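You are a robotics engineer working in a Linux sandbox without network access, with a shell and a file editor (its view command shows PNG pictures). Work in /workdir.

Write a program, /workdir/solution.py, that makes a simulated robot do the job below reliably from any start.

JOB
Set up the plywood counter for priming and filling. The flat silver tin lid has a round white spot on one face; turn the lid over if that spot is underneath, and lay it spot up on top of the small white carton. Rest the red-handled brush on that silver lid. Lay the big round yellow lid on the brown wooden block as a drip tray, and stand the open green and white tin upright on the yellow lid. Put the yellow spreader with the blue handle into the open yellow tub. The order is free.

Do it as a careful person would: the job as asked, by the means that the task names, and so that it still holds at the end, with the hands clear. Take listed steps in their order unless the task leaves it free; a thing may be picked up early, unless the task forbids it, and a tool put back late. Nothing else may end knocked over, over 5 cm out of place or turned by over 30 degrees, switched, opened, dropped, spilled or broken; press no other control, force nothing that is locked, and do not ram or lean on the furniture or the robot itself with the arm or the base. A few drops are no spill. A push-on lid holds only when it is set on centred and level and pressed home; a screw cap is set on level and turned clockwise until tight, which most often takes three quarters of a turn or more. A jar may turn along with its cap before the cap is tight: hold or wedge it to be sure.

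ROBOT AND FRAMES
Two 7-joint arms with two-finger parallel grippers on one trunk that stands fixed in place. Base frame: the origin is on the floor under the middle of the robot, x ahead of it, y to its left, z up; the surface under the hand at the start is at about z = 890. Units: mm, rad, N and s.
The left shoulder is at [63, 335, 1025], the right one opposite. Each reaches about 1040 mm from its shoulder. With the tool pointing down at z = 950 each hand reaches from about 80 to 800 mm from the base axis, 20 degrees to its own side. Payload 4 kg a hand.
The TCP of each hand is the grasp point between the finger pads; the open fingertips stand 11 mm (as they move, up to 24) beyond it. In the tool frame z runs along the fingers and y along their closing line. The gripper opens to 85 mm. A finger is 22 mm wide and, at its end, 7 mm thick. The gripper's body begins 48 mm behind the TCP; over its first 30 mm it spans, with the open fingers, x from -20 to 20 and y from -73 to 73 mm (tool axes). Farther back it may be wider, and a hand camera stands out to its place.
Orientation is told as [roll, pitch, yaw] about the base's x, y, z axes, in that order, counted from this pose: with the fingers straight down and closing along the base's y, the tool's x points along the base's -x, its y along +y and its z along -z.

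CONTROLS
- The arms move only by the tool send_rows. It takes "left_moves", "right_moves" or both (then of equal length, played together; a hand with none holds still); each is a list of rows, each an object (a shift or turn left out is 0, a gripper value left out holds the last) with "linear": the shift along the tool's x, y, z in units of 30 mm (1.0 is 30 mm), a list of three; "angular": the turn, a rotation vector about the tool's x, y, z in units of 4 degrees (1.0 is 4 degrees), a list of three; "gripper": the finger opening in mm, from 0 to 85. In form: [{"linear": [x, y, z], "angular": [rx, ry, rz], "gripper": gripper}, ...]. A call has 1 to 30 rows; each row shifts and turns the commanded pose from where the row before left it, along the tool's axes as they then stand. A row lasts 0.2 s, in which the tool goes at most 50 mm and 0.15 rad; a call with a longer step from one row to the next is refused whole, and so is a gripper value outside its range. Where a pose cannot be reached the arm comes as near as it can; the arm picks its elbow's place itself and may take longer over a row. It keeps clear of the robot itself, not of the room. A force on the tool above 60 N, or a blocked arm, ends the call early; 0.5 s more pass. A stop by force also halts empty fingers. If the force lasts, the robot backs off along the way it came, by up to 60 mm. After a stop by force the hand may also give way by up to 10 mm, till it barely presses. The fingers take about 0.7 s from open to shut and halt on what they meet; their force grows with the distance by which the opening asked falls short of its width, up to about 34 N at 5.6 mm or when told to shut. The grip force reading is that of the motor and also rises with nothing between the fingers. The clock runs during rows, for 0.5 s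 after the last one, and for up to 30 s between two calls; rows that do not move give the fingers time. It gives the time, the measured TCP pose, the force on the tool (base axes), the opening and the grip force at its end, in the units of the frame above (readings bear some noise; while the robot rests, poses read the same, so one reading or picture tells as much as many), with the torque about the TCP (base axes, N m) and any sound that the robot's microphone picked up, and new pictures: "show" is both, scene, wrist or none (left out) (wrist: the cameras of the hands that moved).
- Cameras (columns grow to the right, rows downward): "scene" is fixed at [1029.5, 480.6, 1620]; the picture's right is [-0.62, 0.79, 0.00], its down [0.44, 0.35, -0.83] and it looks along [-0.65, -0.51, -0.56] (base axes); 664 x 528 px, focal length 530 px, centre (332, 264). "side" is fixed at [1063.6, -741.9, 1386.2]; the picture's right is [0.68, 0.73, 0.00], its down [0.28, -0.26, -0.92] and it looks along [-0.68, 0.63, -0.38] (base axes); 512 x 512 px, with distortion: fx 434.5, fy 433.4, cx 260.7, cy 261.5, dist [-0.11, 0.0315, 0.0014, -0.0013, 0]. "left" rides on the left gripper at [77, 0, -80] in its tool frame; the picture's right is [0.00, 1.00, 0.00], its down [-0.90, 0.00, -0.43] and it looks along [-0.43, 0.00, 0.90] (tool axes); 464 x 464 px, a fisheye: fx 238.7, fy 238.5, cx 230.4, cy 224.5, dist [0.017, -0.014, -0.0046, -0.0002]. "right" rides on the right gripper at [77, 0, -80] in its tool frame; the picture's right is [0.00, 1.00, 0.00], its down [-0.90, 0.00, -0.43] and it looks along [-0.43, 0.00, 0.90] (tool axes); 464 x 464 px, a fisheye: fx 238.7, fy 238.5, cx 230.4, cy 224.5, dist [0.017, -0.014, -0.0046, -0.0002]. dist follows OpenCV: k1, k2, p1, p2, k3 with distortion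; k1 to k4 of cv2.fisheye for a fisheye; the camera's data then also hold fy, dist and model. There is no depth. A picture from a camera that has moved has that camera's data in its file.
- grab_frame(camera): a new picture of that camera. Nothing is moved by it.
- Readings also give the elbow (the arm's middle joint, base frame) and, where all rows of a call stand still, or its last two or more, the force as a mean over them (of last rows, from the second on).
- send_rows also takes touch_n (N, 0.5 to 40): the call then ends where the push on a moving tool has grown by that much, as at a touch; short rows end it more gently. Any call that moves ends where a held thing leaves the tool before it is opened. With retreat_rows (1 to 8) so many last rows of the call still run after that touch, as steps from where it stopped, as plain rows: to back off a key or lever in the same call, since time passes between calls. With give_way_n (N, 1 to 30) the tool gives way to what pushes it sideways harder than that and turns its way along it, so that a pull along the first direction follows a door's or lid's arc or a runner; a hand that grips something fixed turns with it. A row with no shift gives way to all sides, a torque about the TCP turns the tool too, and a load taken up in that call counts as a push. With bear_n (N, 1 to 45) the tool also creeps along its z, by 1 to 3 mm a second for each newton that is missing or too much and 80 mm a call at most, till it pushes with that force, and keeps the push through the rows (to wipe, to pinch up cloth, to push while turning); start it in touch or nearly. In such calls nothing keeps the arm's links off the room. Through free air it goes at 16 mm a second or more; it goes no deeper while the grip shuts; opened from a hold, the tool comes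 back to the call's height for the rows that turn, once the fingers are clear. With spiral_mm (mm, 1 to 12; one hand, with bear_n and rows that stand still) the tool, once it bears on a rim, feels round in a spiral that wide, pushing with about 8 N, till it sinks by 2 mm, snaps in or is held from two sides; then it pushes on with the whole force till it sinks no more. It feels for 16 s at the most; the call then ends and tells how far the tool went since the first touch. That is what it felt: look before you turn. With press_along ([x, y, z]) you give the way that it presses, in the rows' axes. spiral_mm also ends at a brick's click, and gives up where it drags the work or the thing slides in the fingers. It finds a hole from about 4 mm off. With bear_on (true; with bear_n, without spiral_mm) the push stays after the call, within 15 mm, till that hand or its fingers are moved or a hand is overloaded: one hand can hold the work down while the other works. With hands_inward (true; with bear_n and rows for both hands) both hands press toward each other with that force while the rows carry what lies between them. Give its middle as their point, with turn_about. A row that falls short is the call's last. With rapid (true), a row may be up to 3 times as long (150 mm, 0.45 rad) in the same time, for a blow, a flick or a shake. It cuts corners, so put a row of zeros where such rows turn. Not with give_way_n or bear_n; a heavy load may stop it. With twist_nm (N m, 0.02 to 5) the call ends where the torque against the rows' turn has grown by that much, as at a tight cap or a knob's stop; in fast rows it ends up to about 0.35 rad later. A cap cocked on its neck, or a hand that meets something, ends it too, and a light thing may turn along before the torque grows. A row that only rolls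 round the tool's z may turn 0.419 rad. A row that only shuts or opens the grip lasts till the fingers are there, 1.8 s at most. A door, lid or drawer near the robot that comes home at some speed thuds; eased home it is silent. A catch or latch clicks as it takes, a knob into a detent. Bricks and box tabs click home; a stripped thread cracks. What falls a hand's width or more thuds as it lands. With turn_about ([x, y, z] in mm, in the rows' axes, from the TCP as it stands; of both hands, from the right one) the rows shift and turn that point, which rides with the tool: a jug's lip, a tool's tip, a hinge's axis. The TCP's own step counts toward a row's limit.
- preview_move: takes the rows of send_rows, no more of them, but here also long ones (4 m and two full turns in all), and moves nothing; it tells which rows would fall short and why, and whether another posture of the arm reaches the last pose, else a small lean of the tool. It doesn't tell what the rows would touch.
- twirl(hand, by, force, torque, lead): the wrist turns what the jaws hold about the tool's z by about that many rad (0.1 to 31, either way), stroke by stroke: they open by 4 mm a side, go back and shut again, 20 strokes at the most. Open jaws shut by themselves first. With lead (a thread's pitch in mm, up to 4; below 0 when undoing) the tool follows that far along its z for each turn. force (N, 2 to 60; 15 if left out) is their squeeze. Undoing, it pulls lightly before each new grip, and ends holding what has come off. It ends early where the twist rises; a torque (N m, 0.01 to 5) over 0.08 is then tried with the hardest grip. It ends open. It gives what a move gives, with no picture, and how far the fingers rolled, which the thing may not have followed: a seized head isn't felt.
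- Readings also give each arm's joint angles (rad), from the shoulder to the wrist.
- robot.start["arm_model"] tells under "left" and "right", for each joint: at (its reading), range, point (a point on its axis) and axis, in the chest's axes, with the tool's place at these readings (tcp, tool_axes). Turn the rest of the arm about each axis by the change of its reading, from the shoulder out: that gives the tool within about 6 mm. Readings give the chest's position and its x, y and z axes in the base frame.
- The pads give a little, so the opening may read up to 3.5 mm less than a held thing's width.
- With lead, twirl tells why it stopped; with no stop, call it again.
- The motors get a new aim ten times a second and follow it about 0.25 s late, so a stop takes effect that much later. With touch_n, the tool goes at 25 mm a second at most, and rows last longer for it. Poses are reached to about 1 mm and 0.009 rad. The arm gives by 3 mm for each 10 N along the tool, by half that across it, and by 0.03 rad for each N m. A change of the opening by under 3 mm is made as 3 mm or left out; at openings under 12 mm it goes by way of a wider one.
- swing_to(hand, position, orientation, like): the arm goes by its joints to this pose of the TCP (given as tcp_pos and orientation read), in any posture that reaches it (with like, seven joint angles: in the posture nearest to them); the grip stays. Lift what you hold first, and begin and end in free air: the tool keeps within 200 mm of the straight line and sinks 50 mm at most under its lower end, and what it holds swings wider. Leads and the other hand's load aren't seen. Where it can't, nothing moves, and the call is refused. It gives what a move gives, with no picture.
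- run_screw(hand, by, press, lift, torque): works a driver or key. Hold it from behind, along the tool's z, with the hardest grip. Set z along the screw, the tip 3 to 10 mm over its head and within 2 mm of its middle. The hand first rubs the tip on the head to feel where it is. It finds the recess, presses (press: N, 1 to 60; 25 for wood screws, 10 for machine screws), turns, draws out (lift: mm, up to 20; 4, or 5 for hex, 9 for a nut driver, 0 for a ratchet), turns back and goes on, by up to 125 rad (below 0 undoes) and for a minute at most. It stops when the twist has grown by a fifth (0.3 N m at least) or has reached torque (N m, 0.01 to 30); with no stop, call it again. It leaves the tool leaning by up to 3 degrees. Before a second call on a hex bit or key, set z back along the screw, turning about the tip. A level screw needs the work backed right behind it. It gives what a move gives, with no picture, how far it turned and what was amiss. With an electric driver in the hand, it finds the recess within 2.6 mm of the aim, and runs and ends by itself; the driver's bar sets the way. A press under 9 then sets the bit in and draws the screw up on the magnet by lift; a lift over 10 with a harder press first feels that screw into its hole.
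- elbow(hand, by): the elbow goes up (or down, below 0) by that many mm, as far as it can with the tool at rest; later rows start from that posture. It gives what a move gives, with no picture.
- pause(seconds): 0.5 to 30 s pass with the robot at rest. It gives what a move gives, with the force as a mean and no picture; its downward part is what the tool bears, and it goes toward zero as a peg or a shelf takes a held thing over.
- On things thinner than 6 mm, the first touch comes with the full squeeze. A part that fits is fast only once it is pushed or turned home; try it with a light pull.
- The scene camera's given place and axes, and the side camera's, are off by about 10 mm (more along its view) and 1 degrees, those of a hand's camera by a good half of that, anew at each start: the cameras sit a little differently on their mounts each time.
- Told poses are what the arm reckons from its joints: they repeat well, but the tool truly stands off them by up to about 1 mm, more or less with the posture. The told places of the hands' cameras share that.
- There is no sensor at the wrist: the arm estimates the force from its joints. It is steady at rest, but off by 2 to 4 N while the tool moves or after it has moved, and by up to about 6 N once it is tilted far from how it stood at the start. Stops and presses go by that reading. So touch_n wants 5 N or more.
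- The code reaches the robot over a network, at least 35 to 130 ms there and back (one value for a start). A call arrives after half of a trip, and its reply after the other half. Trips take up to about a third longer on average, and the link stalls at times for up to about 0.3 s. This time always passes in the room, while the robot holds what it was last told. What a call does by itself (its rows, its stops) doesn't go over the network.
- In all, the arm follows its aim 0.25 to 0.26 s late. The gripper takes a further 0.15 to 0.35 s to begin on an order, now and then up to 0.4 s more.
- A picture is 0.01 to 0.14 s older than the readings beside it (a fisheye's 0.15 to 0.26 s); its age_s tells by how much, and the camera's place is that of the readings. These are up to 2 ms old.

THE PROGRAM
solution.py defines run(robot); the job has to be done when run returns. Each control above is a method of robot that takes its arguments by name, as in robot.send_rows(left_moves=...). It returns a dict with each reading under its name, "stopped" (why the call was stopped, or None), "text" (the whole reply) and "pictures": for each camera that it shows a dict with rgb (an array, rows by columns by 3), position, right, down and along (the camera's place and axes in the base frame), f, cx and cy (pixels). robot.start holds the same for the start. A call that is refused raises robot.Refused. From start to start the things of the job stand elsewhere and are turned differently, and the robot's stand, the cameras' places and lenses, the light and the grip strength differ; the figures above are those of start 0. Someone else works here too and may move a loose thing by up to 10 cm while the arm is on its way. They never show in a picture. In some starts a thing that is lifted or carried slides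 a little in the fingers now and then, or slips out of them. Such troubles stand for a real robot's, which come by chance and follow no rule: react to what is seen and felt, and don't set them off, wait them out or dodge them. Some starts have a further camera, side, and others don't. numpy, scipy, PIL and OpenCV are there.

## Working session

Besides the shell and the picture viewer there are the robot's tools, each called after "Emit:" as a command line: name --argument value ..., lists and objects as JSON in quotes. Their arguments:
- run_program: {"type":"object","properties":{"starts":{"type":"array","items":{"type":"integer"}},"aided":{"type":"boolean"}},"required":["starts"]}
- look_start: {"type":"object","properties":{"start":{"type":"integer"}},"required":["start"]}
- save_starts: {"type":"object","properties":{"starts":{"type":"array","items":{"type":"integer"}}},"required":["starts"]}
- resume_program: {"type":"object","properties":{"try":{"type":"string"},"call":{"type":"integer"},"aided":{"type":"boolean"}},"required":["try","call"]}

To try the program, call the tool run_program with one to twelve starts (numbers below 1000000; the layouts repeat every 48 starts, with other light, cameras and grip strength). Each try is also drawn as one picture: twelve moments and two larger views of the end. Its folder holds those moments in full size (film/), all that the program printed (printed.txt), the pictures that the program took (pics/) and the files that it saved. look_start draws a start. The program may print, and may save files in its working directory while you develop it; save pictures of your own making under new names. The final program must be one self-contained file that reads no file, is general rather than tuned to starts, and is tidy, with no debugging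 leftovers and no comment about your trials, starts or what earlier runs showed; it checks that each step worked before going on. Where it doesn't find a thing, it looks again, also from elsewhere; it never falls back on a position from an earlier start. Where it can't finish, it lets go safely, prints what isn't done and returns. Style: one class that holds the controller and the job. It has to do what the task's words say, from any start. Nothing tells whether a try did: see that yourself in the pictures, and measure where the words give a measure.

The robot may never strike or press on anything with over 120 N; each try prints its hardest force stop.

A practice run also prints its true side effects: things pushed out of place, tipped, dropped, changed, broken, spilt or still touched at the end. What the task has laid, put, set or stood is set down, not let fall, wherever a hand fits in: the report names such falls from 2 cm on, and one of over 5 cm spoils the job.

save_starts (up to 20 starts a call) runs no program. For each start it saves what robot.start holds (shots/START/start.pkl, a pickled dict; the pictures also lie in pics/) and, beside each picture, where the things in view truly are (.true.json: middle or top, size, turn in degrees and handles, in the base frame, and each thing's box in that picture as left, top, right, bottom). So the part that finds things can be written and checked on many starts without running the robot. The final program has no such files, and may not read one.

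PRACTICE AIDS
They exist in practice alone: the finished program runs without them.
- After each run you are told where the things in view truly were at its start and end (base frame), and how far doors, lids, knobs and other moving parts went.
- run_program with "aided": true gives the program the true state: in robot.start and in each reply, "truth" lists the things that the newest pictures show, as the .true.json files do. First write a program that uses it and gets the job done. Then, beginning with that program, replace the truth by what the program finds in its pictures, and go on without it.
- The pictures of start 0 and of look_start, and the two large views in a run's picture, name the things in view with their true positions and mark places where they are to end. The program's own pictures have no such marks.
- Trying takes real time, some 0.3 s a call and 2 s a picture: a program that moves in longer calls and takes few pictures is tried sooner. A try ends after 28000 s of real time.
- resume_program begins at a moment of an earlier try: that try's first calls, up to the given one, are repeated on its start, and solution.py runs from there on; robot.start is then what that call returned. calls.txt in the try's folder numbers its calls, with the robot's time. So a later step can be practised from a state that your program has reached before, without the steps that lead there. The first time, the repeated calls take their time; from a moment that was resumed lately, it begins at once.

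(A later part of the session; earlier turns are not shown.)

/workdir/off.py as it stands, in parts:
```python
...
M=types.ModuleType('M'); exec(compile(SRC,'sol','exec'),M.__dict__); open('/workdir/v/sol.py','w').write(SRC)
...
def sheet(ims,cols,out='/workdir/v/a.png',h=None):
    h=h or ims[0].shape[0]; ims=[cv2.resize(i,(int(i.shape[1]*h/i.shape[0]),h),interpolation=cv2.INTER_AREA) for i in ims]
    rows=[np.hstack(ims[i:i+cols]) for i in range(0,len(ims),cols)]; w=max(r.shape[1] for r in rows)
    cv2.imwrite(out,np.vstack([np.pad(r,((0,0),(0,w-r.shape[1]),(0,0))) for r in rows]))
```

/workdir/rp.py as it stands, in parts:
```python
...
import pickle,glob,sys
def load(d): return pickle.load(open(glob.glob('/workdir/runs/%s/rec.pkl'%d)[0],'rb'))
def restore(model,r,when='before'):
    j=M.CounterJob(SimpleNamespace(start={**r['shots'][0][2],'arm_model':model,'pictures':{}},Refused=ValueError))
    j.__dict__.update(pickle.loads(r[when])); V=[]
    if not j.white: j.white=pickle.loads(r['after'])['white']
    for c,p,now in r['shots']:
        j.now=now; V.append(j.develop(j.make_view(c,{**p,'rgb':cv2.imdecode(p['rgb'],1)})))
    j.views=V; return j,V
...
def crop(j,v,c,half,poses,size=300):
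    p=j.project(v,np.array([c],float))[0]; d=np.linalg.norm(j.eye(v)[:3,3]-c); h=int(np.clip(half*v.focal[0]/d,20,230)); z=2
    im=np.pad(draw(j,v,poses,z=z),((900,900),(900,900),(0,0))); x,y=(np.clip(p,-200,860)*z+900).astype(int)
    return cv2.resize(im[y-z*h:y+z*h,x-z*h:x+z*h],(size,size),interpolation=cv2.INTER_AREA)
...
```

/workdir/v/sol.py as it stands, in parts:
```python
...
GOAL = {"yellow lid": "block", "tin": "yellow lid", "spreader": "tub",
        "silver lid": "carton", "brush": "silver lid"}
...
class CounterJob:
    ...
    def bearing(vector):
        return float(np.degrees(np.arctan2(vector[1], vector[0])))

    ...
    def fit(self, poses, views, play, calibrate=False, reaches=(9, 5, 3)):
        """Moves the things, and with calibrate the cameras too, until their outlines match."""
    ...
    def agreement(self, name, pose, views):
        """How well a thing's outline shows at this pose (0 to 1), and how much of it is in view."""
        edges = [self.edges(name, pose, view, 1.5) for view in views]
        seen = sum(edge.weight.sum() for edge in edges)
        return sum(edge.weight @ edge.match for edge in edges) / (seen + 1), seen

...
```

Emit:
run_program --starts '[267,244,274,283,240,249,279,255,264,248,253,257]' --aided true

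```text
start 267: the program ran to its end; ended at 540 s after 353 calls; force stops 0; side effects: none; picture: runs/030_start267/film.png
truly, at the start (base frame, mm): primer tin lid middle [766.0, 28.0, 911.0], turned 87.0 degrees; downlight box middle [631.0, 41.0, 945.0], turned 86.0 degrees; filler tub lid middle [460.0, -50.0, 906.0], turned -90.0 degrees; oak worktop offcut middle [896.0, 65.0, 903.0], turned -171.0 degrees; primer tin middle [730.0, 260.0, 925.0], turned -145.0 degrees; plastic spreader middle [812.0, -167.0, 898.0], turned 24.0 degrees; yellow filler tub middle [632.0, -339.0, 979.0], turned 88.0 degrees; paint brush middle [425.0, -321.0, 896.0], turned -85.0 degrees
truly, at the end (base frame, mm): primer tin lid middle [635.0, 29.0, 1004.0], turned 179.0 degrees; downlight box middle [631.0, 41.0, 945.0], turned 86.0 degrees; filler tub lid middle [911.0, 71.0, 934.0], turned -86.0 degrees; oak worktop offcut middle [896.0, 65.0, 903.0], turned -171.0 degrees; primer tin middle [907.0, 69.0, 973.0], turned -174.0 degrees; yellow filler tub middle [632.0, -339.0, 979.0], turned 88.0 degrees; paint brush middle [639.0, 38.0, 1015.0], turned -105.0 degrees
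truly, parts that move: peninsula top drawer slides from 0 (shut) to 410 (open) mm: 0 at the start, 0 to 0 on the way, 0 at the end; peninsula middle drawer slides from 0 (shut) to 410 (open) mm: 0 at the start, 0 to 0 on the way, 0 at the end
| nsi-l50@35 sye-r90@55 Gye-l32@82 Pye-l21@100 Gti-l45@123 [140 look gone ['silver lid']] Pti-l45@140 [149 look gone ['silver lid']] Gsp-r80@164 REFUSED swing_to it found no way there; nothing moved
Psp-r65@180 ssi-r62@196 ssi-r62@212 ssi-l90@233 Gsi-l32@256 Psi-l13@275 Gbr-r70@295 Pbr-r70@313 | cpu 96

start 244: the program ran to its end; ended at 519 s after 327 calls; force stops 0; side effects: none; picture: runs/030_start244/film.png
truly, at the start (base frame, mm): primer tin lid middle [368.0, 94.0, 905.0], turned -35.0 degrees; downlight box middle [444.0, 204.0, 945.0], turned -34.0 degrees; filler tub lid middle [360.0, -51.0, 907.0], turned -90.0 degrees; oak worktop offcut middle [730.0, 60.0, 903.0], turned -2.0 degrees; primer tin middle [827.0, 287.0, 925.0], turned 31.0 degrees; plastic spreader middle [688.0, -133.0, 898.0], turned 27.0 degrees; yellow filler tub middle [568.0, -346.0, 979.0], turned -119.0 degrees; paint brush middle [324.0, -385.0, 896.0], turned 42.0 degrees
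truly, at the end (base frame, mm): primer tin lid middle [442.0, 204.0, 1004.0], turned -149.0 degrees; downlight box middle [444.0, 204.0, 945.0], turned -34.0 degrees; filler tub lid middle [737.0, 64.0, 932.0], turned -74.0 degrees; oak worktop offcut middle [730.0, 60.0, 903.0], turned -2.0 degrees; primer tin middle [738.0, 60.0, 971.0], turned 14.0 degrees; yellow filler tub middle [568.0, -346.0, 979.0], turned -119.0 degrees; paint brush middle [447.0, 208.0, 1015.0], turned -151.0 degrees
| nsi-r90@35 sye-l90@55 Gye-l45@76 Pye-l14@93 Gti-l70@115 Pti-l70@128 Gsp-r90@151 Psp-r55@169 ssi-r90@187 ssi-l75@210 Gsi-l20@230 [249 look silver lid err 8 ] Psi-l13@249 Gbr-r80@268 Pbr-r80@289 | cpu 100

start 274: the program ran to its end; ended at 902 s after 578 calls; force stops 0; side effects: none; picture: runs/030_start274/film.png
truly, at the start (base frame, mm): primer tin lid middle [785.0, -10.0, 894.0], turned 10.0 degrees; downlight box middle [762.0, 122.0, 945.0], turned 10.0 degrees; filler tub lid middle [510.0, -100.0, 906.0], turned -90.0 degrees; oak worktop offcut middle [979.0, 94.0, 903.0], turned -174.0 degrees; primer tin middle [792.0, 294.0, 925.0], turned -63.0 degrees; plastic spreader middle [748.0, -153.0, 898.0], turned -133.0 degrees; yellow filler tub middle [849.0, -417.0, 979.0], turned -116.0 degrees; paint brush middle [510.0, -316.0, 896.0], turned -103.0 degrees
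truly, at the end (base frame, mm): primer tin lid middle [775.0, 126.0, 1004.0], turned 54.0 degrees; downlight box middle [762.0, 122.0, 945.0], turned 10.0 degrees; filler tub lid middle [973.0, 94.0, 934.0], turned -26.0 degrees; oak worktop offcut middle [979.0, 94.0, 903.0], turned -174.0 degrees; primer tin middle [983.0, 101.0, 972.0], turned -77.0 degrees; yellow filler tub middle [850.0, -418.0, 979.0], turned -116.0 degrees; paint brush middle [782.0, 128.0, 1015.0], turned -150.0 degrees
truly, parts that move: peninsula top drawer slides from 0 (shut) to 410 (open) mm: 0 at the start, 0 to 0 on the way, 0 at the end; peninsula middle drawer slides from 0 (shut) to 410 (open) mm: 0 at the start, 0 to 0 on the way, 0 at the end
| sye-r90@35 Gye-r20@55 [86 look yellow lid err 9 ] Pye-r14@86 Gti-l35@107 Pti-l35@120 STOP 146 stopped in row 5 (right hand): the held thing left the tool; the commanded pose is now the measured 
Gsp-r58@142!FAIL | ssi-r62@185 ssi-r75@201 Gsi-r20@223 STOP 235 stopped (right hand): the held thing left the tool; the commanded pose is now the measured one
LOST@235 | [275 look spreader moved 91 ] STOP 288 stopped in row 5 (right hand): the held thing left the tool; the commanded pose is now the measured 
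Gsp-r70@284!FAIL | ssi-l90@327 Gsi-r20@352 Psi-r13@369 STOP 396 stopped in row 5 (right hand): the held thing left the tool; the commanded pose is now the measured 
Gbr-r45@392 LOST@397 | Gbr-r45@439 Pbr-r45@455 Gsp-r58@477 STOP 482 stopped (right hand): the held thing left the tool; the commanded pose is now the measured one
LOST@482 | Gsp-r80@522 Psp-r45@537 | cpu 170

start 283: the program ran to its end; ended at 495 s after 298 calls; force stops 0; side effects: none; picture: runs/030_start283/film.png
truly, at the start (base frame, mm): primer tin lid middle [581.0, 141.0, 894.0], turned 162.0 degrees; downlight box middle [497.0, 75.0, 945.0], turned 137.0 degrees; filler tub lid middle [310.0, -100.0, 906.0], turned -90.0 degrees; oak worktop offcut middle [728.0, 56.0, 903.0], turned 169.0 degrees; primer tin middle [595.0, 251.0, 925.0], turned 109.0 degrees; plastic spreader middle [688.0, -405.0, 898.0], turned 136.0 degrees; yellow filler tub middle [475.0, -344.0, 979.0], turned 103.0 degrees; paint brush middle [274.0, -340.0, 896.0], turned -83.0 degrees
truly, at the end (base frame, mm): primer tin lid middle [494.0, 65.0, 1004.0], turned 15.0 degrees; downlight box middle [497.0, 74.0, 945.0], turned 137.0 degrees; filler tub lid middle [736.0, 64.0, 933.0], turned -56.0 degrees; oak worktop offcut middle [728.0, 56.0, 903.0], turned 169.0 degrees; primer tin middle [742.0, 66.0, 972.0], turned 103.0 degrees; yellow filler tub middle [475.0, -344.0, 979.0], turned 103.0 degrees; paint brush middle [485.0, 68.0, 1015.0], turned -15.0 degrees
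truly, parts that move: peninsula top drawer slides from 0 (shut) to 410 (open) mm: 0 at the start, 0 to 0 on the way, 0 at the end
| sye-r90@35 Gye-l0@63 [88 look yellow lid err 14 ] Pye-l14@88 Gti-l80@110 Pti-l80@125 Gsp-r80@145 Psp-r45@159 ssi-l75@179 Gsi-l20@203 Psi-l13@219 Gbr-l58@244 Pbr-l58@260 | cpu 106

start 240: the program ran to its end; ended at 503 s after 334 calls; force stops 0; side effects: none; picture: runs/030_start240/film.png
truly, at the start (base frame, mm): primer tin lid middle [360.0, 173.0, 894.0], turned -12.0 degrees; downlight box middle [390.0, 318.0, 945.0], turned -12.0 degrees; filler tub lid middle [310.0, -100.0, 906.0], turned -90.0 degrees; oak worktop offcut middle [579.0, -48.0, 903.0], turned 100.0 degrees; primer tin middle [628.0, 254.0, 925.0], turned -137.0 degrees; plastic spreader middle [673.0, -356.0, 898.0], turned 177.0 degrees; yellow filler tub middle [457.0, -387.0, 979.0], turned -75.0 degrees; paint brush middle [282.0, -430.0, 896.0], turned 101.0 degrees
truly, at the end (base frame, mm): primer tin lid middle [391.0, 311.0, 1004.0], turned -153.0 degrees; downlight box middle [390.0, 318.0, 945.0], turned -12.0 degrees; filler tub lid middle [586.0, -50.0, 933.0], turned -95.0 degrees; oak worktop offcut middle [579.0, -48.0, 903.0], turned 100.0 degrees; primer tin middle [585.0, -47.0, 973.0], turned -103.0 degrees; yellow filler tub middle [457.0, -387.0, 979.0], turned -75.0 degrees; paint brush middle [394.0, 301.0, 1015.0], turned 105.0 degrees
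truly, parts that move: peninsula top drawer slides from 0 (shut) to 410 (open) mm: 0 at the start, 0 to 0 on the way, 0 at the end
| sye-l90@35 Gye-r0@62 [79 look yellow lid err 13 ] Pye-r14@79 [100 look tin moved 101 ] Gti-l90@110 Pti-l90@125 Gsp-r80@145 Psp-r45@161 ssi-r90@183 ssi-r62@203 Gsi-l20@230 Psi-l20@250 Gbr-l58@275 Pbr-l58@295 | cpu 87

start 249: the program ran to its end; ended at 468 s after 329 calls; force stops 0; side effects: none; picture: runs/030_start249/film.png
truly, at the start (base frame, mm): primer tin lid middle [553.0, 262.0, 916.0], turned 115.0 degrees; downlight box middle [461.0, 221.0, 945.0], turned 114.0 degrees; filler tub lid middle [410.0, -100.0, 906.0], turned -90.0 degrees; oak worktop offcut middle [730.0, 130.0, 903.0], turned -28.0 degrees; primer tin middle [639.0, 319.0, 925.0], turned -8.0 degrees; plastic spreader middle [797.0, -292.0, 898.0], turned 152.0 degrees; yellow filler tub middle [581.0, -334.0, 979.0], turned -105.0 degrees; paint brush middle [378.0, -309.0, 896.0], turned 58.0 degrees
truly, at the end (base frame, mm): primer tin lid middle [464.0, 213.0, 1004.0], turned 97.0 degrees; downlight box middle [461.0, 220.0, 945.0], turned 114.0 degrees; filler tub lid middle [734.0, 131.0, 933.0], turned -35.0 degrees; oak worktop offcut middle [730.0, 130.0, 903.0], turned -28.0 degrees; primer tin middle [734.0, 130.0, 973.0], turned 25.0 degrees; yellow filler tub middle [581.0, -334.0, 979.0], turned -105.0 degrees; paint brush middle [470.0, 215.0, 1015.0], turned -165.0 degrees
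truly, parts that move: peninsula top drawer slides from 0 (shut) to 410 (open) mm: 0 at the start, 0 to 0 on the way, 0 at the end; peninsula middle drawer slides from 0 (shut) to 410 (open) mm: 0 at the start, 0 to 0 on the way, 0 at the end
| sye-r90@35 Gye-r20@59 Pye-r14@76 Gti-l80@97 Pti-l80@113 Gsp-r58@133 Psp-r58@148ASIDE Gsp-r80@167 Psp-r45@183 ssi-l90@206 Gsi-l20@229 Psi-l13@249 Gbr-r70@273 Pbr-r70@291 | cpu 73

start 279: the program ran to its end; ended at 448 s after 303 calls; force stops 0; side effects: none; picture: runs/030_start279/film.png
truly, at the start (base frame, mm): primer tin lid middle [574.0, 308.0, 919.0], turned 55.0 degrees; downlight box middle [485.0, 350.0, 945.0], turned 61.0 degrees; filler tub lid middle [460.0, -50.0, 906.0], turned -90.0 degrees; oak worktop offcut middle [856.0, 63.0, 903.0], turned -122.0 degrees; primer tin middle [670.0, 268.0, 925.0], turned 78.0 degrees; plastic spreader middle [710.0, -173.0, 898.0], turned -12.0 degrees; yellow filler tub middle [603.0, -348.0, 979.0], turned 95.0 degrees; paint brush middle [421.0, -347.0, 896.0], turned -117.0 degrees
truly, at the end (base frame, mm): primer tin lid middle [487.0, 358.0, 1004.0], turned -46.0 degrees; downlight box middle [485.0, 351.0, 945.0], turned 61.0 degrees; filler tub lid middle [860.0, 60.0, 933.0], turned -49.0 degrees; oak worktop offcut middle [856.0, 63.0, 903.0], turned -122.0 degrees; primer tin middle [860.0, 60.0, 973.0], turned 89.0 degrees; yellow filler tub middle [603.0, -348.0, 979.0], turned 95.0 degrees; paint brush middle [493.0, 366.0, 1015.0], turned -120.0 degrees
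truly, parts that move: peninsula top drawer slides from 0 (shut) to 410 (open) mm: 0 at the start, 0 to 0 on the way, 0 at the end; peninsula middle drawer slides from 0 (shut) to 410 (open) mm: 0 at the start, 0 to 0 on the way, 0 at the end
| [35 look gone ['brush']] sye-r90@35 Gye-r20@55 [75 look yellow lid err 9 ] Pye-r14@75 Gti-l58@99 [111 look silver lid err 11 ] Pti-l58@116 [138 look spreader moved 97 ] Gsp-r90@144 Psp-r55@162 ssi-l90@182 Gsi-l20@207 Psi-l13@227 [237 look silver lid err 8 ] Gbr-r58@247 Pbr-r58@264 | cpu 88

start 255: the program ran to its end; ended at 475 s after 329 calls; force stops 0; side effects: none; picture: runs/030_start255/film.png
truly, at the start (base frame, mm): primer tin lid middle [634.0, 189.0, 894.0], turned -142.0 degrees; downlight box middle [717.0, 84.0, 945.0], turned -142.0 degrees; filler tub lid middle [510.0, -50.0, 906.0], turned -90.0 degrees; oak worktop offcut middle [984.0, 121.0, 903.0], turned -5.0 degrees; primer tin middle [841.0, 344.0, 925.0], turned 52.0 degrees; plastic spreader middle [930.0, -84.0, 898.0], turned -100.0 degrees; yellow filler tub middle [731.0, -366.0, 979.0], turned 97.0 degrees; paint brush middle [494.0, -330.0, 896.0], turned -117.0 degrees
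truly, at the end (base frame, mm): primer tin lid middle [723.0, 100.0, 1004.0], turned -165.0 degrees; downlight box middle [719.0, 86.0, 945.0], turned -142.0 degrees; filler tub lid middle [961.0, 130.0, 934.0], turned -124.0 degrees; oak worktop offcut middle [984.0, 121.0, 903.0], turned -5.0 degrees; primer tin middle [967.0, 130.0, 973.0], turned -4.0 degrees; yellow filler tub middle [731.0, -366.0, 979.0], turned 97.0 degrees; paint brush middle [730.0, 105.0, 1015.0], turned -136.0 degrees
truly, parts that move: peninsula top drawer slides from 0 (shut) to 410 (open) mm: 0 at the start, 0 to 0 on the way, 0 at the end; peninsula middle drawer slides from 0 (shut) to 410 (open) mm: 0 at the start, 0 to 0 on the way, 0 at the end
| sye-r90@35 Gye-l20@62 [78 look yellow lid err 15 ] Pye-l21@78 [87 look yellow lid moved 45 ] [106 look yellow lid moved 28 ] ssp-r40@112 Gsp-r80@135 Psp-r45@150 Gti-l35@171 [188 look tin err 9 ] Pti-l35@188 ssi-l90@209 Gsi-r20@232 [252 look silver lid err 8 ] Psi-r13@252 Gbr-r58@276 Pbr-r58@291 | cpu 79

start 264: the program ran to its end; ended at 927 s after 610 calls; force stops 0; side effects: none; picture: runs/030_start264/film.png
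truly, at the start (base frame, mm): primer tin lid middle [583.0, 219.0, 894.0], turned 40.0 degrees; downlight box middle [497.0, 321.0, 945.0], turned 40.0 degrees; filler tub lid middle [510.0, -50.0, 906.0], turned -90.0 degrees; oak worktop offcut middle [974.0, 106.0, 903.0], turned -147.0 degrees; primer tin middle [752.0, 203.0, 925.0], turned 62.0 degrees; plastic spreader middle [720.0, -130.0, 898.0], turned -132.0 degrees; yellow filler tub middle [852.0, -381.0, 979.0], turned 156.0 degrees; paint brush middle [504.0, -317.0, 896.0], turned 103.0 degrees
truly, at the end (base frame, mm): primer tin lid middle [504.0, 331.0, 1004.0], turned 20.0 degrees; downlight box middle [498.0, 322.0, 945.0], turned 40.0 degrees; filler tub lid middle [979.0, 106.0, 933.0], turned -120.0 degrees; oak worktop offcut middle [974.0, 106.0, 903.0], turned -147.0 degrees; primer tin middle [978.0, 109.0, 973.0], turned 25.0 degrees; yellow filler tub middle [852.0, -381.0, 979.0], turned 156.0 degrees; paint brush middle [510.0, 324.0, 1015.0], turned 135.0 degrees
truly, parts that move: peninsula top drawer slides from 0 (shut) to 410 (open) mm: 0 at the start, 0 to 0 on the way, 0 at the end; peninsula middle drawer slides from 0 (shut) to 410 (open) mm: 0 at the start, 0 to 0 on the way, 0 at the end
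| sye-r90@35 Gye-l20@62 Pye-l14@78 Gti-l35@98 Pti-l35@117!FAIL | Gsp-r58@161!FAIL | [195 survey spreader moved 80 ] ssi-l90@203 Gsi-r20@231 STOP 238 stopped (right hand): the held thing left the tool; the commanded pose is now the measured one
LOST@238 | Gsp-r80@278 Psp-r45@293 ssi-l90@313 Gsi-r20@341 Psi-r13@359 STOP 384 stopped in row 5 (right hand): the held thing left the tool; the commanded pose is now the measured 
Gbr-r58@380 LOST@385 | STOP 427 stopped in row 5 (right hand): the held thing left the tool; the commanded pose is now the measured 
Gbr-r58@423!FAIL | Gbr-r58@466 STOP 472 stopped (right hand): the held thing left the tool; the commanded pose is now the measured one
LOST@472 | Gbr-l70@512 STOP 517 stopped (left hand): the held thing left the tool; the commanded pose is now the measured one
LOST@517 | Gbr-l90@556 Pbr-l90@572 | cpu 166

start 248: the program ran to its end; ended at 543 s after 378 calls; force stops 0; side effects: none; picture: runs/030_start248/film.png
truly, at the start (base frame, mm): primer tin lid middle [867.0, 148.0, 894.0], turned 92.0 degrees; downlight box middle [733.0, 144.0, 945.0], turned 92.0 degrees; filler tub lid middle [410.0, -100.0, 906.0], turned -90.0 degrees; oak worktop offcut middle [777.0, -13.0, 903.0], turned 4.0 degrees; primer tin middle [645.0, 318.0, 925.0], turned 105.0 degrees; plastic spreader middle [660.0, -184.0, 898.0], turned 12.0 degrees; yellow filler tub middle [603.0, -377.0, 979.0], turned 8.0 degrees; paint brush middle [374.0, -419.0, 896.0], turned 56.0 degrees
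truly, at the end (base frame, mm): primer tin lid middle [733.0, 137.0, 1004.0], turned -34.0 degrees; downlight box middle [733.0, 143.0, 945.0], turned 92.0 degrees; filler tub lid middle [773.0, -13.0, 929.0], turned -48.0 degrees; oak worktop offcut middle [777.0, -13.0, 903.0], turned 4.0 degrees; primer tin middle [785.0, -14.0, 968.0], turned 113.0 degrees; yellow filler tub middle [603.0, -377.0, 979.0], turned 8.0 degrees; paint brush middle [742.0, 142.0, 1015.0], turned -149.0 degrees
truly, parts that move: peninsula top drawer slides from 0 (shut) to 410 (open) mm: 0 at the start, 0 to 0 on the way, 0 at the end; peninsula middle drawer slides from 0 (shut) to 410 (open) mm: 0 at the start, 0 to 0 on the way, 0 at the end
| sye-r90@35 Gye-r20@58 Pye-r14@73 Gti-l58@94 [109 look tin err 35 ] Pti-l58@109 Gsp-r90@133 Psp-r55@148 ssi-l50@167 ssi-l40@185 Gsi-l20@208 STOP 217 stopped (left hand): the held thing left the tool; the commanded pose is now the measured one
LOST@217 | ssi-l90@256 Gsi-l20@280 Psi-l13@295 Gbr-r58@322 Pbr-r58@337 | cpu 100

start 253: the program ran to its end; ended at 717 s after 465 calls; force stops 0; side effects: none; picture: runs/030_start253/film.png
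truly, at the start (base frame, mm): primer tin lid middle [794.0, -40.0, 894.0], turned 112.0 degrees; downlight box middle [668.0, -1.0, 945.0], turned 83.0 degrees; filler tub lid middle [460.0, -50.0, 906.0], turned -90.0 degrees; oak worktop offcut middle [889.0, 79.0, 903.0], turned -25.0 degrees; primer tin middle [758.0, 302.0, 925.0], turned -62.0 degrees; plastic spreader middle [806.0, -295.0, 898.0], turned 8.0 degrees; yellow filler tub middle [610.0, -378.0, 979.0], turned -90.0 degrees; paint brush middle [426.0, -313.0, 896.0], turned -77.0 degrees
truly, at the end (base frame, mm): primer tin lid middle [666.0, -16.0, 1004.0], turned 164.0 degrees; downlight box middle [668.0, -2.0, 945.0], turned 83.0 degrees; filler tub lid middle [896.0, 75.0, 934.0], turned -160.0 degrees; oak worktop offcut middle [889.0, 79.0, 903.0], turned -25.0 degrees; primer tin middle [893.0, 77.0, 973.0], turned -50.0 degrees; yellow filler tub middle [610.0, -378.0, 979.0], turned -90.0 degrees; paint brush middle [655.0, -14.0, 1015.0], turned 0.0 degrees
truly, parts that move: peninsula top drawer slides from 0 (shut) to 410 (open) mm: 0 at the start, 0 to 0 on the way, 0 at the end; peninsula middle drawer slides from 0 (shut) to 410 (open) mm: 0 at the start, 0 to 0 on the way, 0 at the end
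| sye-r90@35 Gye-l20@62 REFUSED swing_to it found no way there; nothing moved
[91 look yellow lid err 10 ] Pye-l14@91 Gti-l45@110 Pti-l45@126 Gsp-r90@151 [166 look brush err 10 ] Psp-r90@166ASIDE [175 look brush err 10 ] Gsp-r90@190 STOP 198 stopped (right hand): the held thing left the tool; the commanded pose is now the measured one
LOST@198 | NOPLAN-pick-si@232 | Gsp-r80@271 Psp-r57@293 ssi-r62@309 ssi-r62@325 ssi-r90@341 Gsi-l32@368 Psi-l13@387 Gbr-r70@413 Pbr-r70@428 | cpu 138

start 257: the program ran to its end; ended at 439 s after 310 calls; force stops 0; side effects: none; picture: runs/030_start257/film.png
truly, at the start (base frame, mm): primer tin lid middle [238.0, 244.0, 894.0], turned -178.0 degrees; downlight box middle [242.0, 110.0, 945.0], turned -178.0 degrees; filler tub lid middle [310.0, -100.0, 906.0], turned -90.0 degrees; oak worktop offcut middle [664.0, -11.0, 903.0], turned 8.0 degrees; primer tin middle [729.0, 295.0, 925.0], turned -65.0 degrees; plastic spreader middle [710.0, -323.0, 898.0], turned -87.0 degrees; yellow filler tub middle [542.0, -426.0, 979.0], turned -73.0 degrees; paint brush middle [320.0, -320.0, 896.0], turned -114.0 degrees
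truly, at the end (base frame, mm): primer tin lid middle [239.0, 105.0, 1004.0], turned -31.0 degrees; downlight box middle [242.0, 110.0, 945.0], turned -178.0 degrees; filler tub lid middle [664.0, -22.0, 933.0], turned -103.0 degrees; oak worktop offcut middle [664.0, -11.0, 903.0], turned 8.0 degrees; primer tin middle [666.0, -16.0, 973.0], turned -48.0 degrees; yellow filler tub middle [542.0, -426.0, 979.0], turned -73.0 degrees; paint brush middle [245.0, 107.0, 1015.0], turned -150.0 degrees
truly, parts that move: peninsula top drawer slides from 0 (shut) to 410 (open) mm: 0 at the start, 0 to 0 on the way, 0 at the end
| sye-r90@36 sye-l90@56 Gye-l0@77 Pye-l14@94 Gti-l80@119 Pti-l80@132 Gsp-r90@152 Psp-r55@171 ssi-l62@194 [217 look silver lid err 9 ] Gsi-l20@217 Psi-l13@241 Gbr-l58@259 Pbr-l58@271 | cpu 82
```

```bash
cd /workdir
cat > fin.py <<'E'
"""fin.py <glob>: last truth of each thing in aided dev runs"""
from rp import *
for d in sorted(glob.glob('/workdir/runs/%s'%sys.argv[1])):
    m,R=load(os.path.basename(d)); T={}
    for r in R: T.update(r['truth'])
    f=lambda a,b: round(float(np.hypot(*np.subtract(T[a]['centre'],T[b]['centre'])[:2])))
    print(os.path.basename(d),' '.join('%s off%d z%d t%d |'%(n[:3],f(n,b),T[n]['centre'][2],T[n]['tilt']) for n,b in M.GOAL.items() if n in T))
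E
python fin.py '030*'; for a in "274 223 275" "264 231 270" "248 208 250"; do set -- $a; echo == $1; awk -v a=$2 -v b=$3 '$1>=a && $1<=b' runs/030_start$1/log.txt | sed -E 's/ q \[[^]]*\]//; s/ (look|survey) .*(sil\([^ ]* e[0-9-]*).*truth \[(\([^)]*\))?.*/ \1 \2 \3/' | awk 'NR<=14 || /survey/' | cut -c1-150; done
```

```text
030_start240 yel off7 z933 t0 | tin off3 z973 t0 | spr off4 z933 t26 | sil off7 z1004 t0 | bru off10 z1015 t1 |
030_start244 yel off8 z932 t7 | tin off4 z971 t7 | spr off244 z898 t0 | sil off2 z1004 t0 | bru off6 z1015 t1 |
030_start248 yel off4 z929 t4 | tin off12 z968 t4 | spr off4 z933 t26 | sil off6 z1004 t0 | bru off10 z1015 t1 |
030_start249 yel off4 z933 t0 | tin off1 z973 t0 | spr off3 z932 t26 | sil off8 z1004 t0 | bru off6 z1015 t1 |
030_start253 yel off8 z934 t0 | tin off4 z973 t0 | spr off3 z933 t26 | sil off14 z1004 t0 | bru off11 z1015 t1 |
030_start255 yel off25 z934 t0 | tin off6 z973 t0 | spr off4 z933 t26 | sil off15 z1004 t0 | bru off9 z1015 t1 |
030_start257 yel off11 z933 t0 | tin off6 z973 t0 | spr off4 z933 t26 | sil off6 z1004 t0 | bru off6 z1015 t1 |
030_start264 yel off5 z933 t0 | tin off3 z973 t0 | spr off3 z932 t26 | sil off11 z1004 t0 | bru off9 z1015 t1 |
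030_start267 yel off16 z934 t0 | tin off4 z973 t0 | spr off249 z898 t0 | sil off13 z1004 t0 | bru off10 z1015 t1 |
030_start274 yel off6 z934 t8 | tin off12 z972 t8 | spr off3 z932 t26 | sil off14 z1004 t0 | bru off7 z1015 t1 |
030_start279 yel off5 z933 t0 | tin off0 z973 t0 | spr off3 z934 t27 | sil off7 z1004 t0 | bru off10 z1015 t1 |
030_start283 yel off11 z933 t7 | tin off6 z972 t7 | spr off4 z934 t27 | sil off9 z1004 t0 | bru off9 z1015 t1 |
== 274
223 look sil(414,135,890)0.55/84 e4 ('sil', [414.0, 140.0, 894.0], 180)
223 ACT G silver lid right 1.703348477163414 19.999999999999996
224 362 r send_ [] [323.4, 134.9, 913.3] F [-0.3, 3.1, -0.3] w 52.4   
225 366 r send_ ['touch_n'] [360.4, 136.9, 900.1] F [1.0, 3.1, -1.9] w 52.4   
226 367 r send_ [] [359.8, 137.6, 904.5] F [-1.9, 3.0, 5.5] w 14.4   
227 369 r send_ [] [366.9, 136.3, 931.4] F [0.3, 2.8, 2.2] w 9.2   
228 371 r send_ [] [367.0, 135.1, 962.1] F [0.9, 2.0, -0.7] w 8.8   
229 372 r swing [] [407.2, 117.8, 964.7] F [0.3, 2.2, -1.8] w 8.8 dq 0.02  
230 374 r swing [] [424.5, 140.1, 999.2] F [-0.1, 2.8, -1.8] w 8.8 dq 0.01  
231 374 r swing [] [393.6, 171.2, 1017.5] F [0.5, 3.4, -1.1] w 8.8 dq 0.00  
232 376 r swing [] [421.1, 159.7, 1033.2] F [0.2, 2.5, -1.3] w 8.8 dq 0.01  
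233 378 r swing [] [458.0, 204.9, 1031.1] F [0.2, 3.1, -1.5] w 8.8 dq 0.01  
234 379 r swing [] [468.3, 239.7, 1054.1] F [0.3, 2.8, -1.7] w 8.8 dq 0.01  
235 381 r swing [] [550.5, 125.1, 1060.3] F [1.1, 0.8, -2.2] w 0.0 dq 0.32 stopped (right hand): the held thing left the tool; the commanded pose is n
267 survey sil(559,124,890)0.52/191 e3 ('sil', [560.0, 128.0, 894.0], 0)
== 264
231 look sil(413,111,889)0.45/78 e3 ('sil', [415.0, 114.0, 894.0], 180)
231 ACT G silver lid right 2.4170025437702387 19.999999999999996
232 365 r send_ [] [321.7, 112.1, 913.6] F [-1.0, -1.8, -4.0] w 52.4   
233 368 r send_ ['touch_n'] [358.4, 111.5, 899.7] F [-0.4, -0.8, -2.8] w 52.4   
234 370 r send_ [] [358.2, 111.7, 901.5] F [-0.7, -1.3, -0.4] w 15.2   
235 372 r send_ [] [364.1, 111.9, 932.6] F [-0.2, -1.9, -2.2] w 9.2   
236 374 r send_ [] [365.1, 110.6, 963.5] F [-0.5, -1.8, -3.9] w 9.2   
237 375 r swing [] [392.9, 126.5, 1004.9] F [-1.3, -1.4, -3.5] w 9.2 dq 0.01  
238 377 r swing [] [465.3, 110.1, 1044.7] F [-0.4, -0.8, -3.3] w 0.0 dq 0.01 stopped (right hand): the held thing left the tool; the commanded pose is
239 378 r send_ [] [465.3, 110.1, 1044.8] F [-0.3, -0.8, -3.2] w 34.8   
240 380 r send_ [] [420.3, 110.5, 1066.0] F [-1.2, 0.0, -3.9] w 34.8   
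241 381 r send_ [] [420.2, 110.7, 1066.1] F [-1.0, -0.8, -3.3] w 85.1   
244 386 r swing [] [489.2, -146.9, 1119.6] F [-0.8, 0.1, -1.2] w 85.1 dq 0.03  
245 388 r swing [] [479.6, -199.6, 1240.5] F [0.2, 0.7, -1.1] w 85.1 dq 0.00  
270 survey sil(537,98,890)0.52/181 e1 ('sil', [537.0, 99.0, 894.0], 180)
== 248
208 look sil(769,340,890)0.43/81 e2 ('sil', [769.0, 342.0, 894.0], 180)
208 ACT G silver lid left 2.0601066879172025 19.999999999999996
209 306 l send_ [] [737.6, 426.9, 914.4] F [0.7, 1.0, 0.0] w 52.4   
210 309 l send_ ['touch_n'] [751.2, 390.6, 900.1] F [-0.3, -0.7, -0.7] w 52.4   
211 311 l send_ [] [751.4, 390.5, 903.4] F [0.2, -1.4, 3.1] w 15.1   
212 313 l send_ [] [752.1, 385.2, 931.8] F [-0.1, -0.7, 1.5] w 8.8   
213 314 l send_ [] [752.1, 386.1, 962.6] F [-0.7, 1.2, 0.7] w 8.8   
214 316 l swing [] [759.9, 350.0, 982.1] F [-0.7, 0.2, -0.5] w 8.8 dq 0.01  
215 317 l swing [] [786.0, 342.6, 1051.8] F [-0.8, -0.3, 0.2] w 8.8 dq 0.00  
216 318 l swing [] [803.3, 355.4, 1115.1] F [-0.6, 0.3, -1.0] w 8.8 dq 0.01  
217 320 l swing [] [760.3, 293.8, 1097.4] F [0.2, 0.6, 0.4] w 0.0 dq 0.04 stopped (left hand): the held thing left the tool; the commanded pose is now
218 321 l send_ [] [760.4, 293.7, 1097.7] F [-0.2, 0.6, 0.8] w 34.7   
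219 323 l send_ [] [747.6, 342.6, 1103.9] F [0.1, -0.5, -1.2] w 34.7   
220 324 l send_ [] [747.7, 342.2, 1103.7] F [0.2, -0.7, -1.2] w 85.1   
248 survey sil(672,290,890)0.53/130 e2 ('sil', [672.0, 289.0, 894.0], 0)
```

```bash
cd /workdir && cat > /tmp/q.py <<'E'
import sys; sys.path.insert(0,'/workdir')
from rp import *
rows=[]
for d in sorted(glob.glob('/workdir/runs/0*/rec.pkl')):
    d=d.split('/')[3]
    if int(d[:3])<14: continue
    try: m,R=load(d)
    except Exception as e: continue
    T={}; seq=[]; hold=None
    for r in R:
        T.update(r['truth']); st=pickle.loads(r['after']); 
        if 'yellow lid' not in r['truth'] or 'block' not in T: continue
        y,b=T['yellow lid'],T['block']; held=[l.name for l in st['held'].values() if l]
        if 'yellow lid' in held: hold=(y['tilt'],); continue
        o=np.subtract(y['centre'],b['centre']); a=np.radians(b['yaw']); 
        if np.hypot(*o[:2])<60:
            on='tin' in T and np.hypot(*np.subtract(T['tin']['centre'],b['centre'])[:2])<60 and 'tin' not in held
            s=(round(o[0]*np.cos(a)+o[1]*np.sin(a)),round(-o[0]*np.sin(a)+o[1]*np.cos(a)),int(y['centre'][2]),y['tilt'],int((y['yaw']-b['yaw'])%180),'T' if on else '')
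            if not seq or seq[-1][5]!=s[5] or abs(seq[-1][3]-s[3])>1: seq.append(s)
    if seq: rows.append((seq[-1][3],d,hold,seq))
for r in sorted(rows,key=lambda r:-r[0]): print(*r[1:])
print(y)
E
python /tmp/q.py
```

```text
030_start274 (20,) [(6, 0, 933, 0, 148, ''), (6, -1, 934, 8, 148, 'T')]
016_start24 (22,) [(-1, -1, 932, 7, 119, ''), (-1, -1, 932, 7, 119, 'T')]
016_start4 (20,) [(0, -1, 932, 7, 118, ''), (0, -1, 932, 7, 118, 'T')]
018_start155 (18,) [(0, 1, 932, 7, 117, ''), (0, 1, 932, 7, 117, 'T')]
022_start191 (26,) [(-7, 0, 932, 7, 120, ''), (-6, 0, 932, 7, 120, 'T')]
030_start244 None [(7, 4, 932, 7, 108, 'T')]
030_start283 (23,) [(-7, -8, 933, 7, 135, ''), (-6, -9, 933, 7, 135, 'T')]
018_start174 (16,) [(1, -1, 932, 6, 127, ''), (0, -1, 932, 6, 127, 'T')]
022_start160 (16,) [(0, -2, 932, 6, 126, ''), (0, -2, 932, 6, 126, 'T')]
022_start188 (17,) [(-10, -1, 932, 6, 125, ''), (-9, -1, 932, 6, 125, 'T')]
022_start189 (20,) [(-3, 10, 934, 0, 73, ''), (24, 26, 931, 4, 75, 'T'), (25, 27, 930, 6, 75, ''), (27, 25, 930, 6, 76, 'T')]
023_start235 (20,) [(-7, -9, 932, 6, 131, ''), (-7, -8, 932, 6, 131, 'T')]
022_start190 (28,) [(9, -3, 929, 5, 132, ''), (7, -3, 929, 5, 131, 'T')]
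023_start190 (18,) [(9, -2, 929, 5, 131, ''), (6, -2, 929, 5, 130, 'T')]
014_start1 (4,) [(0, -1, 991, 23, 128, ''), (-4, -1, 929, 4, 128, ''), (-4, -1, 929, 4, 128, 'T'), (-2, -1, 929, 4, 128, ''), (-2, -1, 929, 4, 128, 'T')]
017_start8 (21,) [(-1, 2, 929, 4, 126, ''), (-3, 2, 929, 4, 126, 'T')]
018_start171 None [(18, -20, 928, 4, 20, 'T')]
030_start248 (17,) [(8, 1, 929, 4, 127, ''), (-4, 0, 929, 4, 128, 'T')]
023_start219 (24,) [(-6, 1, 938, 3, 86, ''), (-6, 1, 938, 3, 86, 'T')]
014_start2 (0,) [(-6, 0, 998, 17, 137, ''), (0, 0, 933, 0, 139, ''), (0, 0, 933, 0, 139, 'T'), (0, 0, 933, 0, 139, ''), (0, 0, 933, 0, 139, 'T')]
014_start3 (0,) [(-6, -4, 997, 20, 11, ''), (5, 0, 934, 0, 14, ''), (5, 0, 934, 0, 14, 'T'), (6, 0, 933, 0, 14, ''), (6, 0, 933, 0, 14, 'T')]
014_start7 (0,) [(2, 4, 1001, 18, 33, ''), (3, -3, 934, 0, 34, ''), (3, -3, 934, 0, 34, 'T'), (3, -3, 934, 0, 34, ''), (3, -3, 934, 0, 34, 'T'), (4, -3, 933, 0, 34, ''), (4, -3, 933, 0, 34, 'T')]
016_start15 (10,) [(-6, 1, 934, 0, 35, ''), (-7, 0, 934, 0, 35, 'T')]
016_start9 (19,) [(-2, -1, 934, 0, 22, ''), (-3, -1, 934, 0, 22, 'T')]
017_start13 (18,) [(3, -1, 933, 0, 139, ''), (2, 0, 933, 0, 139, 'T')]
017_start17 (16,) [(0, -2, 934, 0, 68, ''), (0, -2, 933, 0, 68, 'T')]
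017_start27 (19,) [(1, -3, 933, 0, 10, ''), (1, -3, 933, 0, 10, 'T')]
017_start34 (20,) [(4, 1, 933, 0, 145, ''), (4, 0, 933, 0, 145, 'T')]
017_start39 (10,) [(2, -5, 934, 0, 72, ''), (2, -5, 934, 0, 72, 'T')]
018_start156 (18,) [(2, -5, 933, 0, 6, ''), (2, -5, 933, 0, 6, 'T')]
018_start158 (29,) [(2, -4, 934, 0, 69, ''), (1, -4, 934, 0, 69, 'T')]
018_start163 (17,) [(0, 2, 933, 7, 136, ''), (-4, 1, 933, 0, 136, 'T')]
018_start166 (17,) [(-8, -1, 934, 0, 66, ''), (-8, -1, 934, 0, 66, 'T')]
018_start173 (18,) [(-1, 0, 933, 0, 36, ''), (-1, 0, 933, 0, 36, 'T')]
018_start175 (18,) [(2, 2, 934, 0, 42, ''), (2, 2, 934, 0, 42, 'T')]
022_start149 (18,) [(-7, 4, 934, 0, 179, ''), (-7, 4, 934, 0, 179, 'T')]
022_start176 (20,) [(4, -8, 934, 0, 72, ''), (3, -7, 934, 0, 72, 'T')]
022_start177 (12,) [(4, -7, 934, 0, 39, ''), (4, -7, 934, 0, 39, 'T')]
022_start180 (18,) [(1, -3, 934, 0, 51, ''), (10, -2, 933, 0, 50, 'T')]
022_start181 (17,) [(0, -1, 934, 0, 56, ''), (0, -1, 933, 0, 56, 'T')]
022_start187 (26,) [(-3, 12, 934, 0, 21, ''), (-3, 12, 934, 0, 21, 'T')]
023_start156 (18,) [(3, 1, 934, 0, 7, ''), (3, 1, 933, 0, 7, 'T')]
023_start189 (21,) [(-9, 12, 934, 0, 73, ''), (-9, 13, 934, 0, 73, 'T')]
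023_start192 (21,) [(-1, -5, 933, 0, 165, ''), (-1, -5, 933, 0, 165, 'T')]
023_start196 (21,) [(10, 2, 932, 7, 109, ''), (14, 10, 933, 0, 107, 'T')]
023_start197 (17,) [(-3, 0, 934, 0, 7, ''), (-3, 0, 933, 0, 7, 'T')]
023_start226 (21,) [(3, -1, 933, 0, 164, ''), (2, 0, 933, 0, 163, 'T')]
030_start240 (23,) [(-3, -7, 933, 0, 165, ''), (-3, -7, 933, 0, 165, 'T')]
030_start249 (16,) [(4, 3, 933, 0, 173, ''), (3, 3, 933, 0, 173, 'T')]
030_start253 (21,) [(9, 0, 934, 0, 45, ''), (8, -1, 934, 0, 45, 'T')]
030_start255 (30,) [(-21, 7, 970, 23, 62, ''), (-25, 7, 934, 0, 61, ''), (-24, 7, 934, 0, 61, 'T')]
030_start257 (15,) [(-2, -11, 934, 0, 69, ''), (-2, -11, 933, 0, 69, 'T')]
030_start264 (17,) [(-5, 2, 934, 0, 27, ''), (-4, 3, 933, 0, 27, 'T')]
030_start267 None [(-16, -4, 934, 0, 85, 'T')]
030_start279 (20,) [(0, 6, 934, 0, 73, ''), (0, 5, 933, 0, 73, 'T')]
{'name': 'filler tub lid', 'centre': [736.0, 64.0, 933.0], 'size': [194.0, 194.0, 9.0], 'yaw': -56.0, 'tilt': 7, 'foot_top_z': [915.0, 950.0]}
```

```bash
cd /workdir && cat > /tmp/q.py <<'E'
import sys; sys.path.insert(0,'/workdir')
from rp import *
ims=[]
for d in sorted(glob.glob('/workdir/runs/0[123]*/rec.pkl')):
    d=d.split('/')[3]
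    if int(d[:3])<16: continue
    m,R=load(d); T={}; was=False
    for r in R:
        T.update(r['truth']); st=pickle.loads(r['after']); held=[l.name for l in st['held'].values() if l]
        if 'yellow lid' in held: was=True; continue
        if was and 'yellow lid' in r['truth']:
            y,b=T['yellow lid'],T['block']; j,V=restore(m,r,'after'); n='yellow lid'
            p=j.fit({n:j.things[n]},V,(20,20,6,8,8,1))[n]; nz=p[:3,2]
            rel=(j.bearing(nz)-b['yaw'])%360
            print(d,'true',y['tilt'],'rel yaw %d'%((y['yaw']-b['yaw'])%360),'fit %.1f'%np.degrees(np.arccos(nz[2])),'down toward (block frame) %d (lid frame) %d'%(rel,(j.bearing(nz)-y['yaw'])%360) if y['tilt']>2 else '','agree %.2f %.2f'%(j.agreement(n,j.things[n],V)[0],j.agreement(n,p,V)[0]),flush=True)
            if y['tilt']>5 and len(ims)<12: ims+=[crop(j,v,np.array(y['centre']),150,{}) for v in V][:4]+[np.zeros((300,300,3),np.uint8)]*(4-len(V))
            break
sheet(ims,4)
E
python /tmp/q.py | sort -k3,3nr -k6,6n
```

```text
030_start255 true 23 rel yaw 242 fit 23.6 down toward (block frame) 350 (lid frame) 108 agree 0.50 0.50
016_start24 true 7 rel yaw 119 fit 8.0 down toward (block frame) 126 (lid frame) 7 agree 0.51 0.62
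022_start191 true 7 rel yaw 120 fit 6.5 down toward (block frame) 133 (lid frame) 13 agree 0.44 0.57
030_start283 true 7 rel yaw 135 fit 7.0 down toward (block frame) 212 (lid frame) 77 agree 0.56 0.72
030_start244 true 7 rel yaw 288 fit 5.8 down toward (block frame) 300 (lid frame) 12 agree 0.59 0.66
023_start196 true 7 rel yaw 289 fit 7.0 down toward (block frame) 300 (lid frame) 11 agree 0.60 0.72
018_start155 true 7 rel yaw 297 fit 7.0 down toward (block frame) 313 (lid frame) 16 agree 0.50 0.65
016_start4 true 7 rel yaw 298 fit 5.8 down toward (block frame) 320 (lid frame) 22 agree 0.51 0.55
018_start163 true 7 rel yaw 316 fit 4.4 down toward (block frame) 37 (lid frame) 81 agree 0.52 0.53
022_start188 true 6 rel yaw 125 fit 7.9 down toward (block frame) 135 (lid frame) 10 agree 0.49 0.64
023_start235 true 6 rel yaw 131 fit 6.5 down toward (block frame) 210 (lid frame) 79 agree 0.62 0.77
022_start160 true 6 rel yaw 306 fit 6.7 down toward (block frame) 316 (lid frame) 10 agree 0.46 0.62
018_start174 true 6 rel yaw 307 fit 7.1 down toward (block frame) 324 (lid frame) 17 agree 0.53 0.66
023_start190 true 5 rel yaw 311 fit 5.5 down toward (block frame) 346 (lid frame) 35 agree 0.50 0.56
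022_start190 true 5 rel yaw 312 fit 5.3 down toward (block frame) 345 (lid frame) 33 agree 0.50 0.56
018_start171 true 4 rel yaw 20 fit 3.7 down toward (block frame) 0 (lid frame) 340 agree 0.61 0.66
017_start8 true 4 rel yaw 306 fit 3.7 down toward (block frame) 350 (lid frame) 44 agree 0.43 0.51
030_start248 true 4 rel yaw 307 fit 4.5 down toward (block frame) 350 (lid frame) 43 agree 0.54 0.61
023_start219 true 3 rel yaw 86 fit 3.2 down toward (block frame) 171 (lid frame) 85 agree 0.73 0.77
018_start156 true 0 rel yaw 6 fit 1.2  agree 0.68 0.71
023_start156 true 0 rel yaw 7 fit 1.3  agree 0.70 0.72
023_start197 true 0 rel yaw 7 fit 1.8  agree 0.59 0.59
017_start27 true 0 rel yaw 10 fit 0.6  agree 0.62 0.63
022_start187 true 0 rel yaw 21 fit 0.4  agree 0.75 0.75
016_start9 true 0 rel yaw 22 fit 1.0  agree 0.69 0.71
030_start264 true 0 rel yaw 27 fit 0.7  agree 0.79 0.80
018_start173 true 0 rel yaw 36 fit 0.7  agree 0.71 0.73
017_start39 true 0 rel yaw 72 fit 0.8  agree 0.68 0.74
022_start189 true 0 rel yaw 73 fit 0.7  agree 0.72 0.72
023_start189 true 0 rel yaw 73 fit 0.8  agree 0.71 0.72
030_start279 true 0 rel yaw 73 fit 0.8  agree 0.72 0.73
030_start267 true 0 rel yaw 85 fit 0.4  agree 0.66 0.66
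017_start34 true 0 rel yaw 145 fit 0.2  agree 0.71 0.73
030_start274 true 0 rel yaw 148 fit 0.7  agree 0.66 0.75
023_start226 true 0 rel yaw 164 fit 1.3  agree 0.68 0.70
023_start192 true 0 rel yaw 165 fit 0.3  agree 0.67 0.67
030_start240 true 0 rel yaw 165 fit 0.6  agree 0.70 0.71
016_start15 true 0 rel yaw 215 fit 0.2  agree 0.58 0.64
022_start177 true 0 rel yaw 219 fit 1.4  agree 0.65 0.67
018_start175 true 0 rel yaw 222 fit 1.7  agree 0.56 0.67
030_start253 true 0 rel yaw 225 fit 0.2  agree 0.69 0.69
022_start180 true 0 rel yaw 231 fit 0.6  agree 0.69 0.73
022_start181 true 0 rel yaw 236 fit 0.6  agree 0.73 0.77
018_start166 true 0 rel yaw 246 fit 0.7  agree 0.67 0.68
017_start17 true 0 rel yaw 248 fit 0.5  agree 0.76 0.77
018_start158 true 0 rel yaw 249 fit 1.3  agree 0.60 0.60
030_start257 true 0 rel yaw 249 fit 0.4  agree 0.72 0.74
022_start176 true 0 rel yaw 252 fit 0.6  agree 0.67 0.68
017_start13 true 0 rel yaw 319 fit 0.4  agree 0.64 0.65
030_start249 true 0 rel yaw 353 fit 0.8  agree 0.71 0.71
022_start149 true 0 rel yaw 359 fit 0.9  agree 0.61 0.61
```

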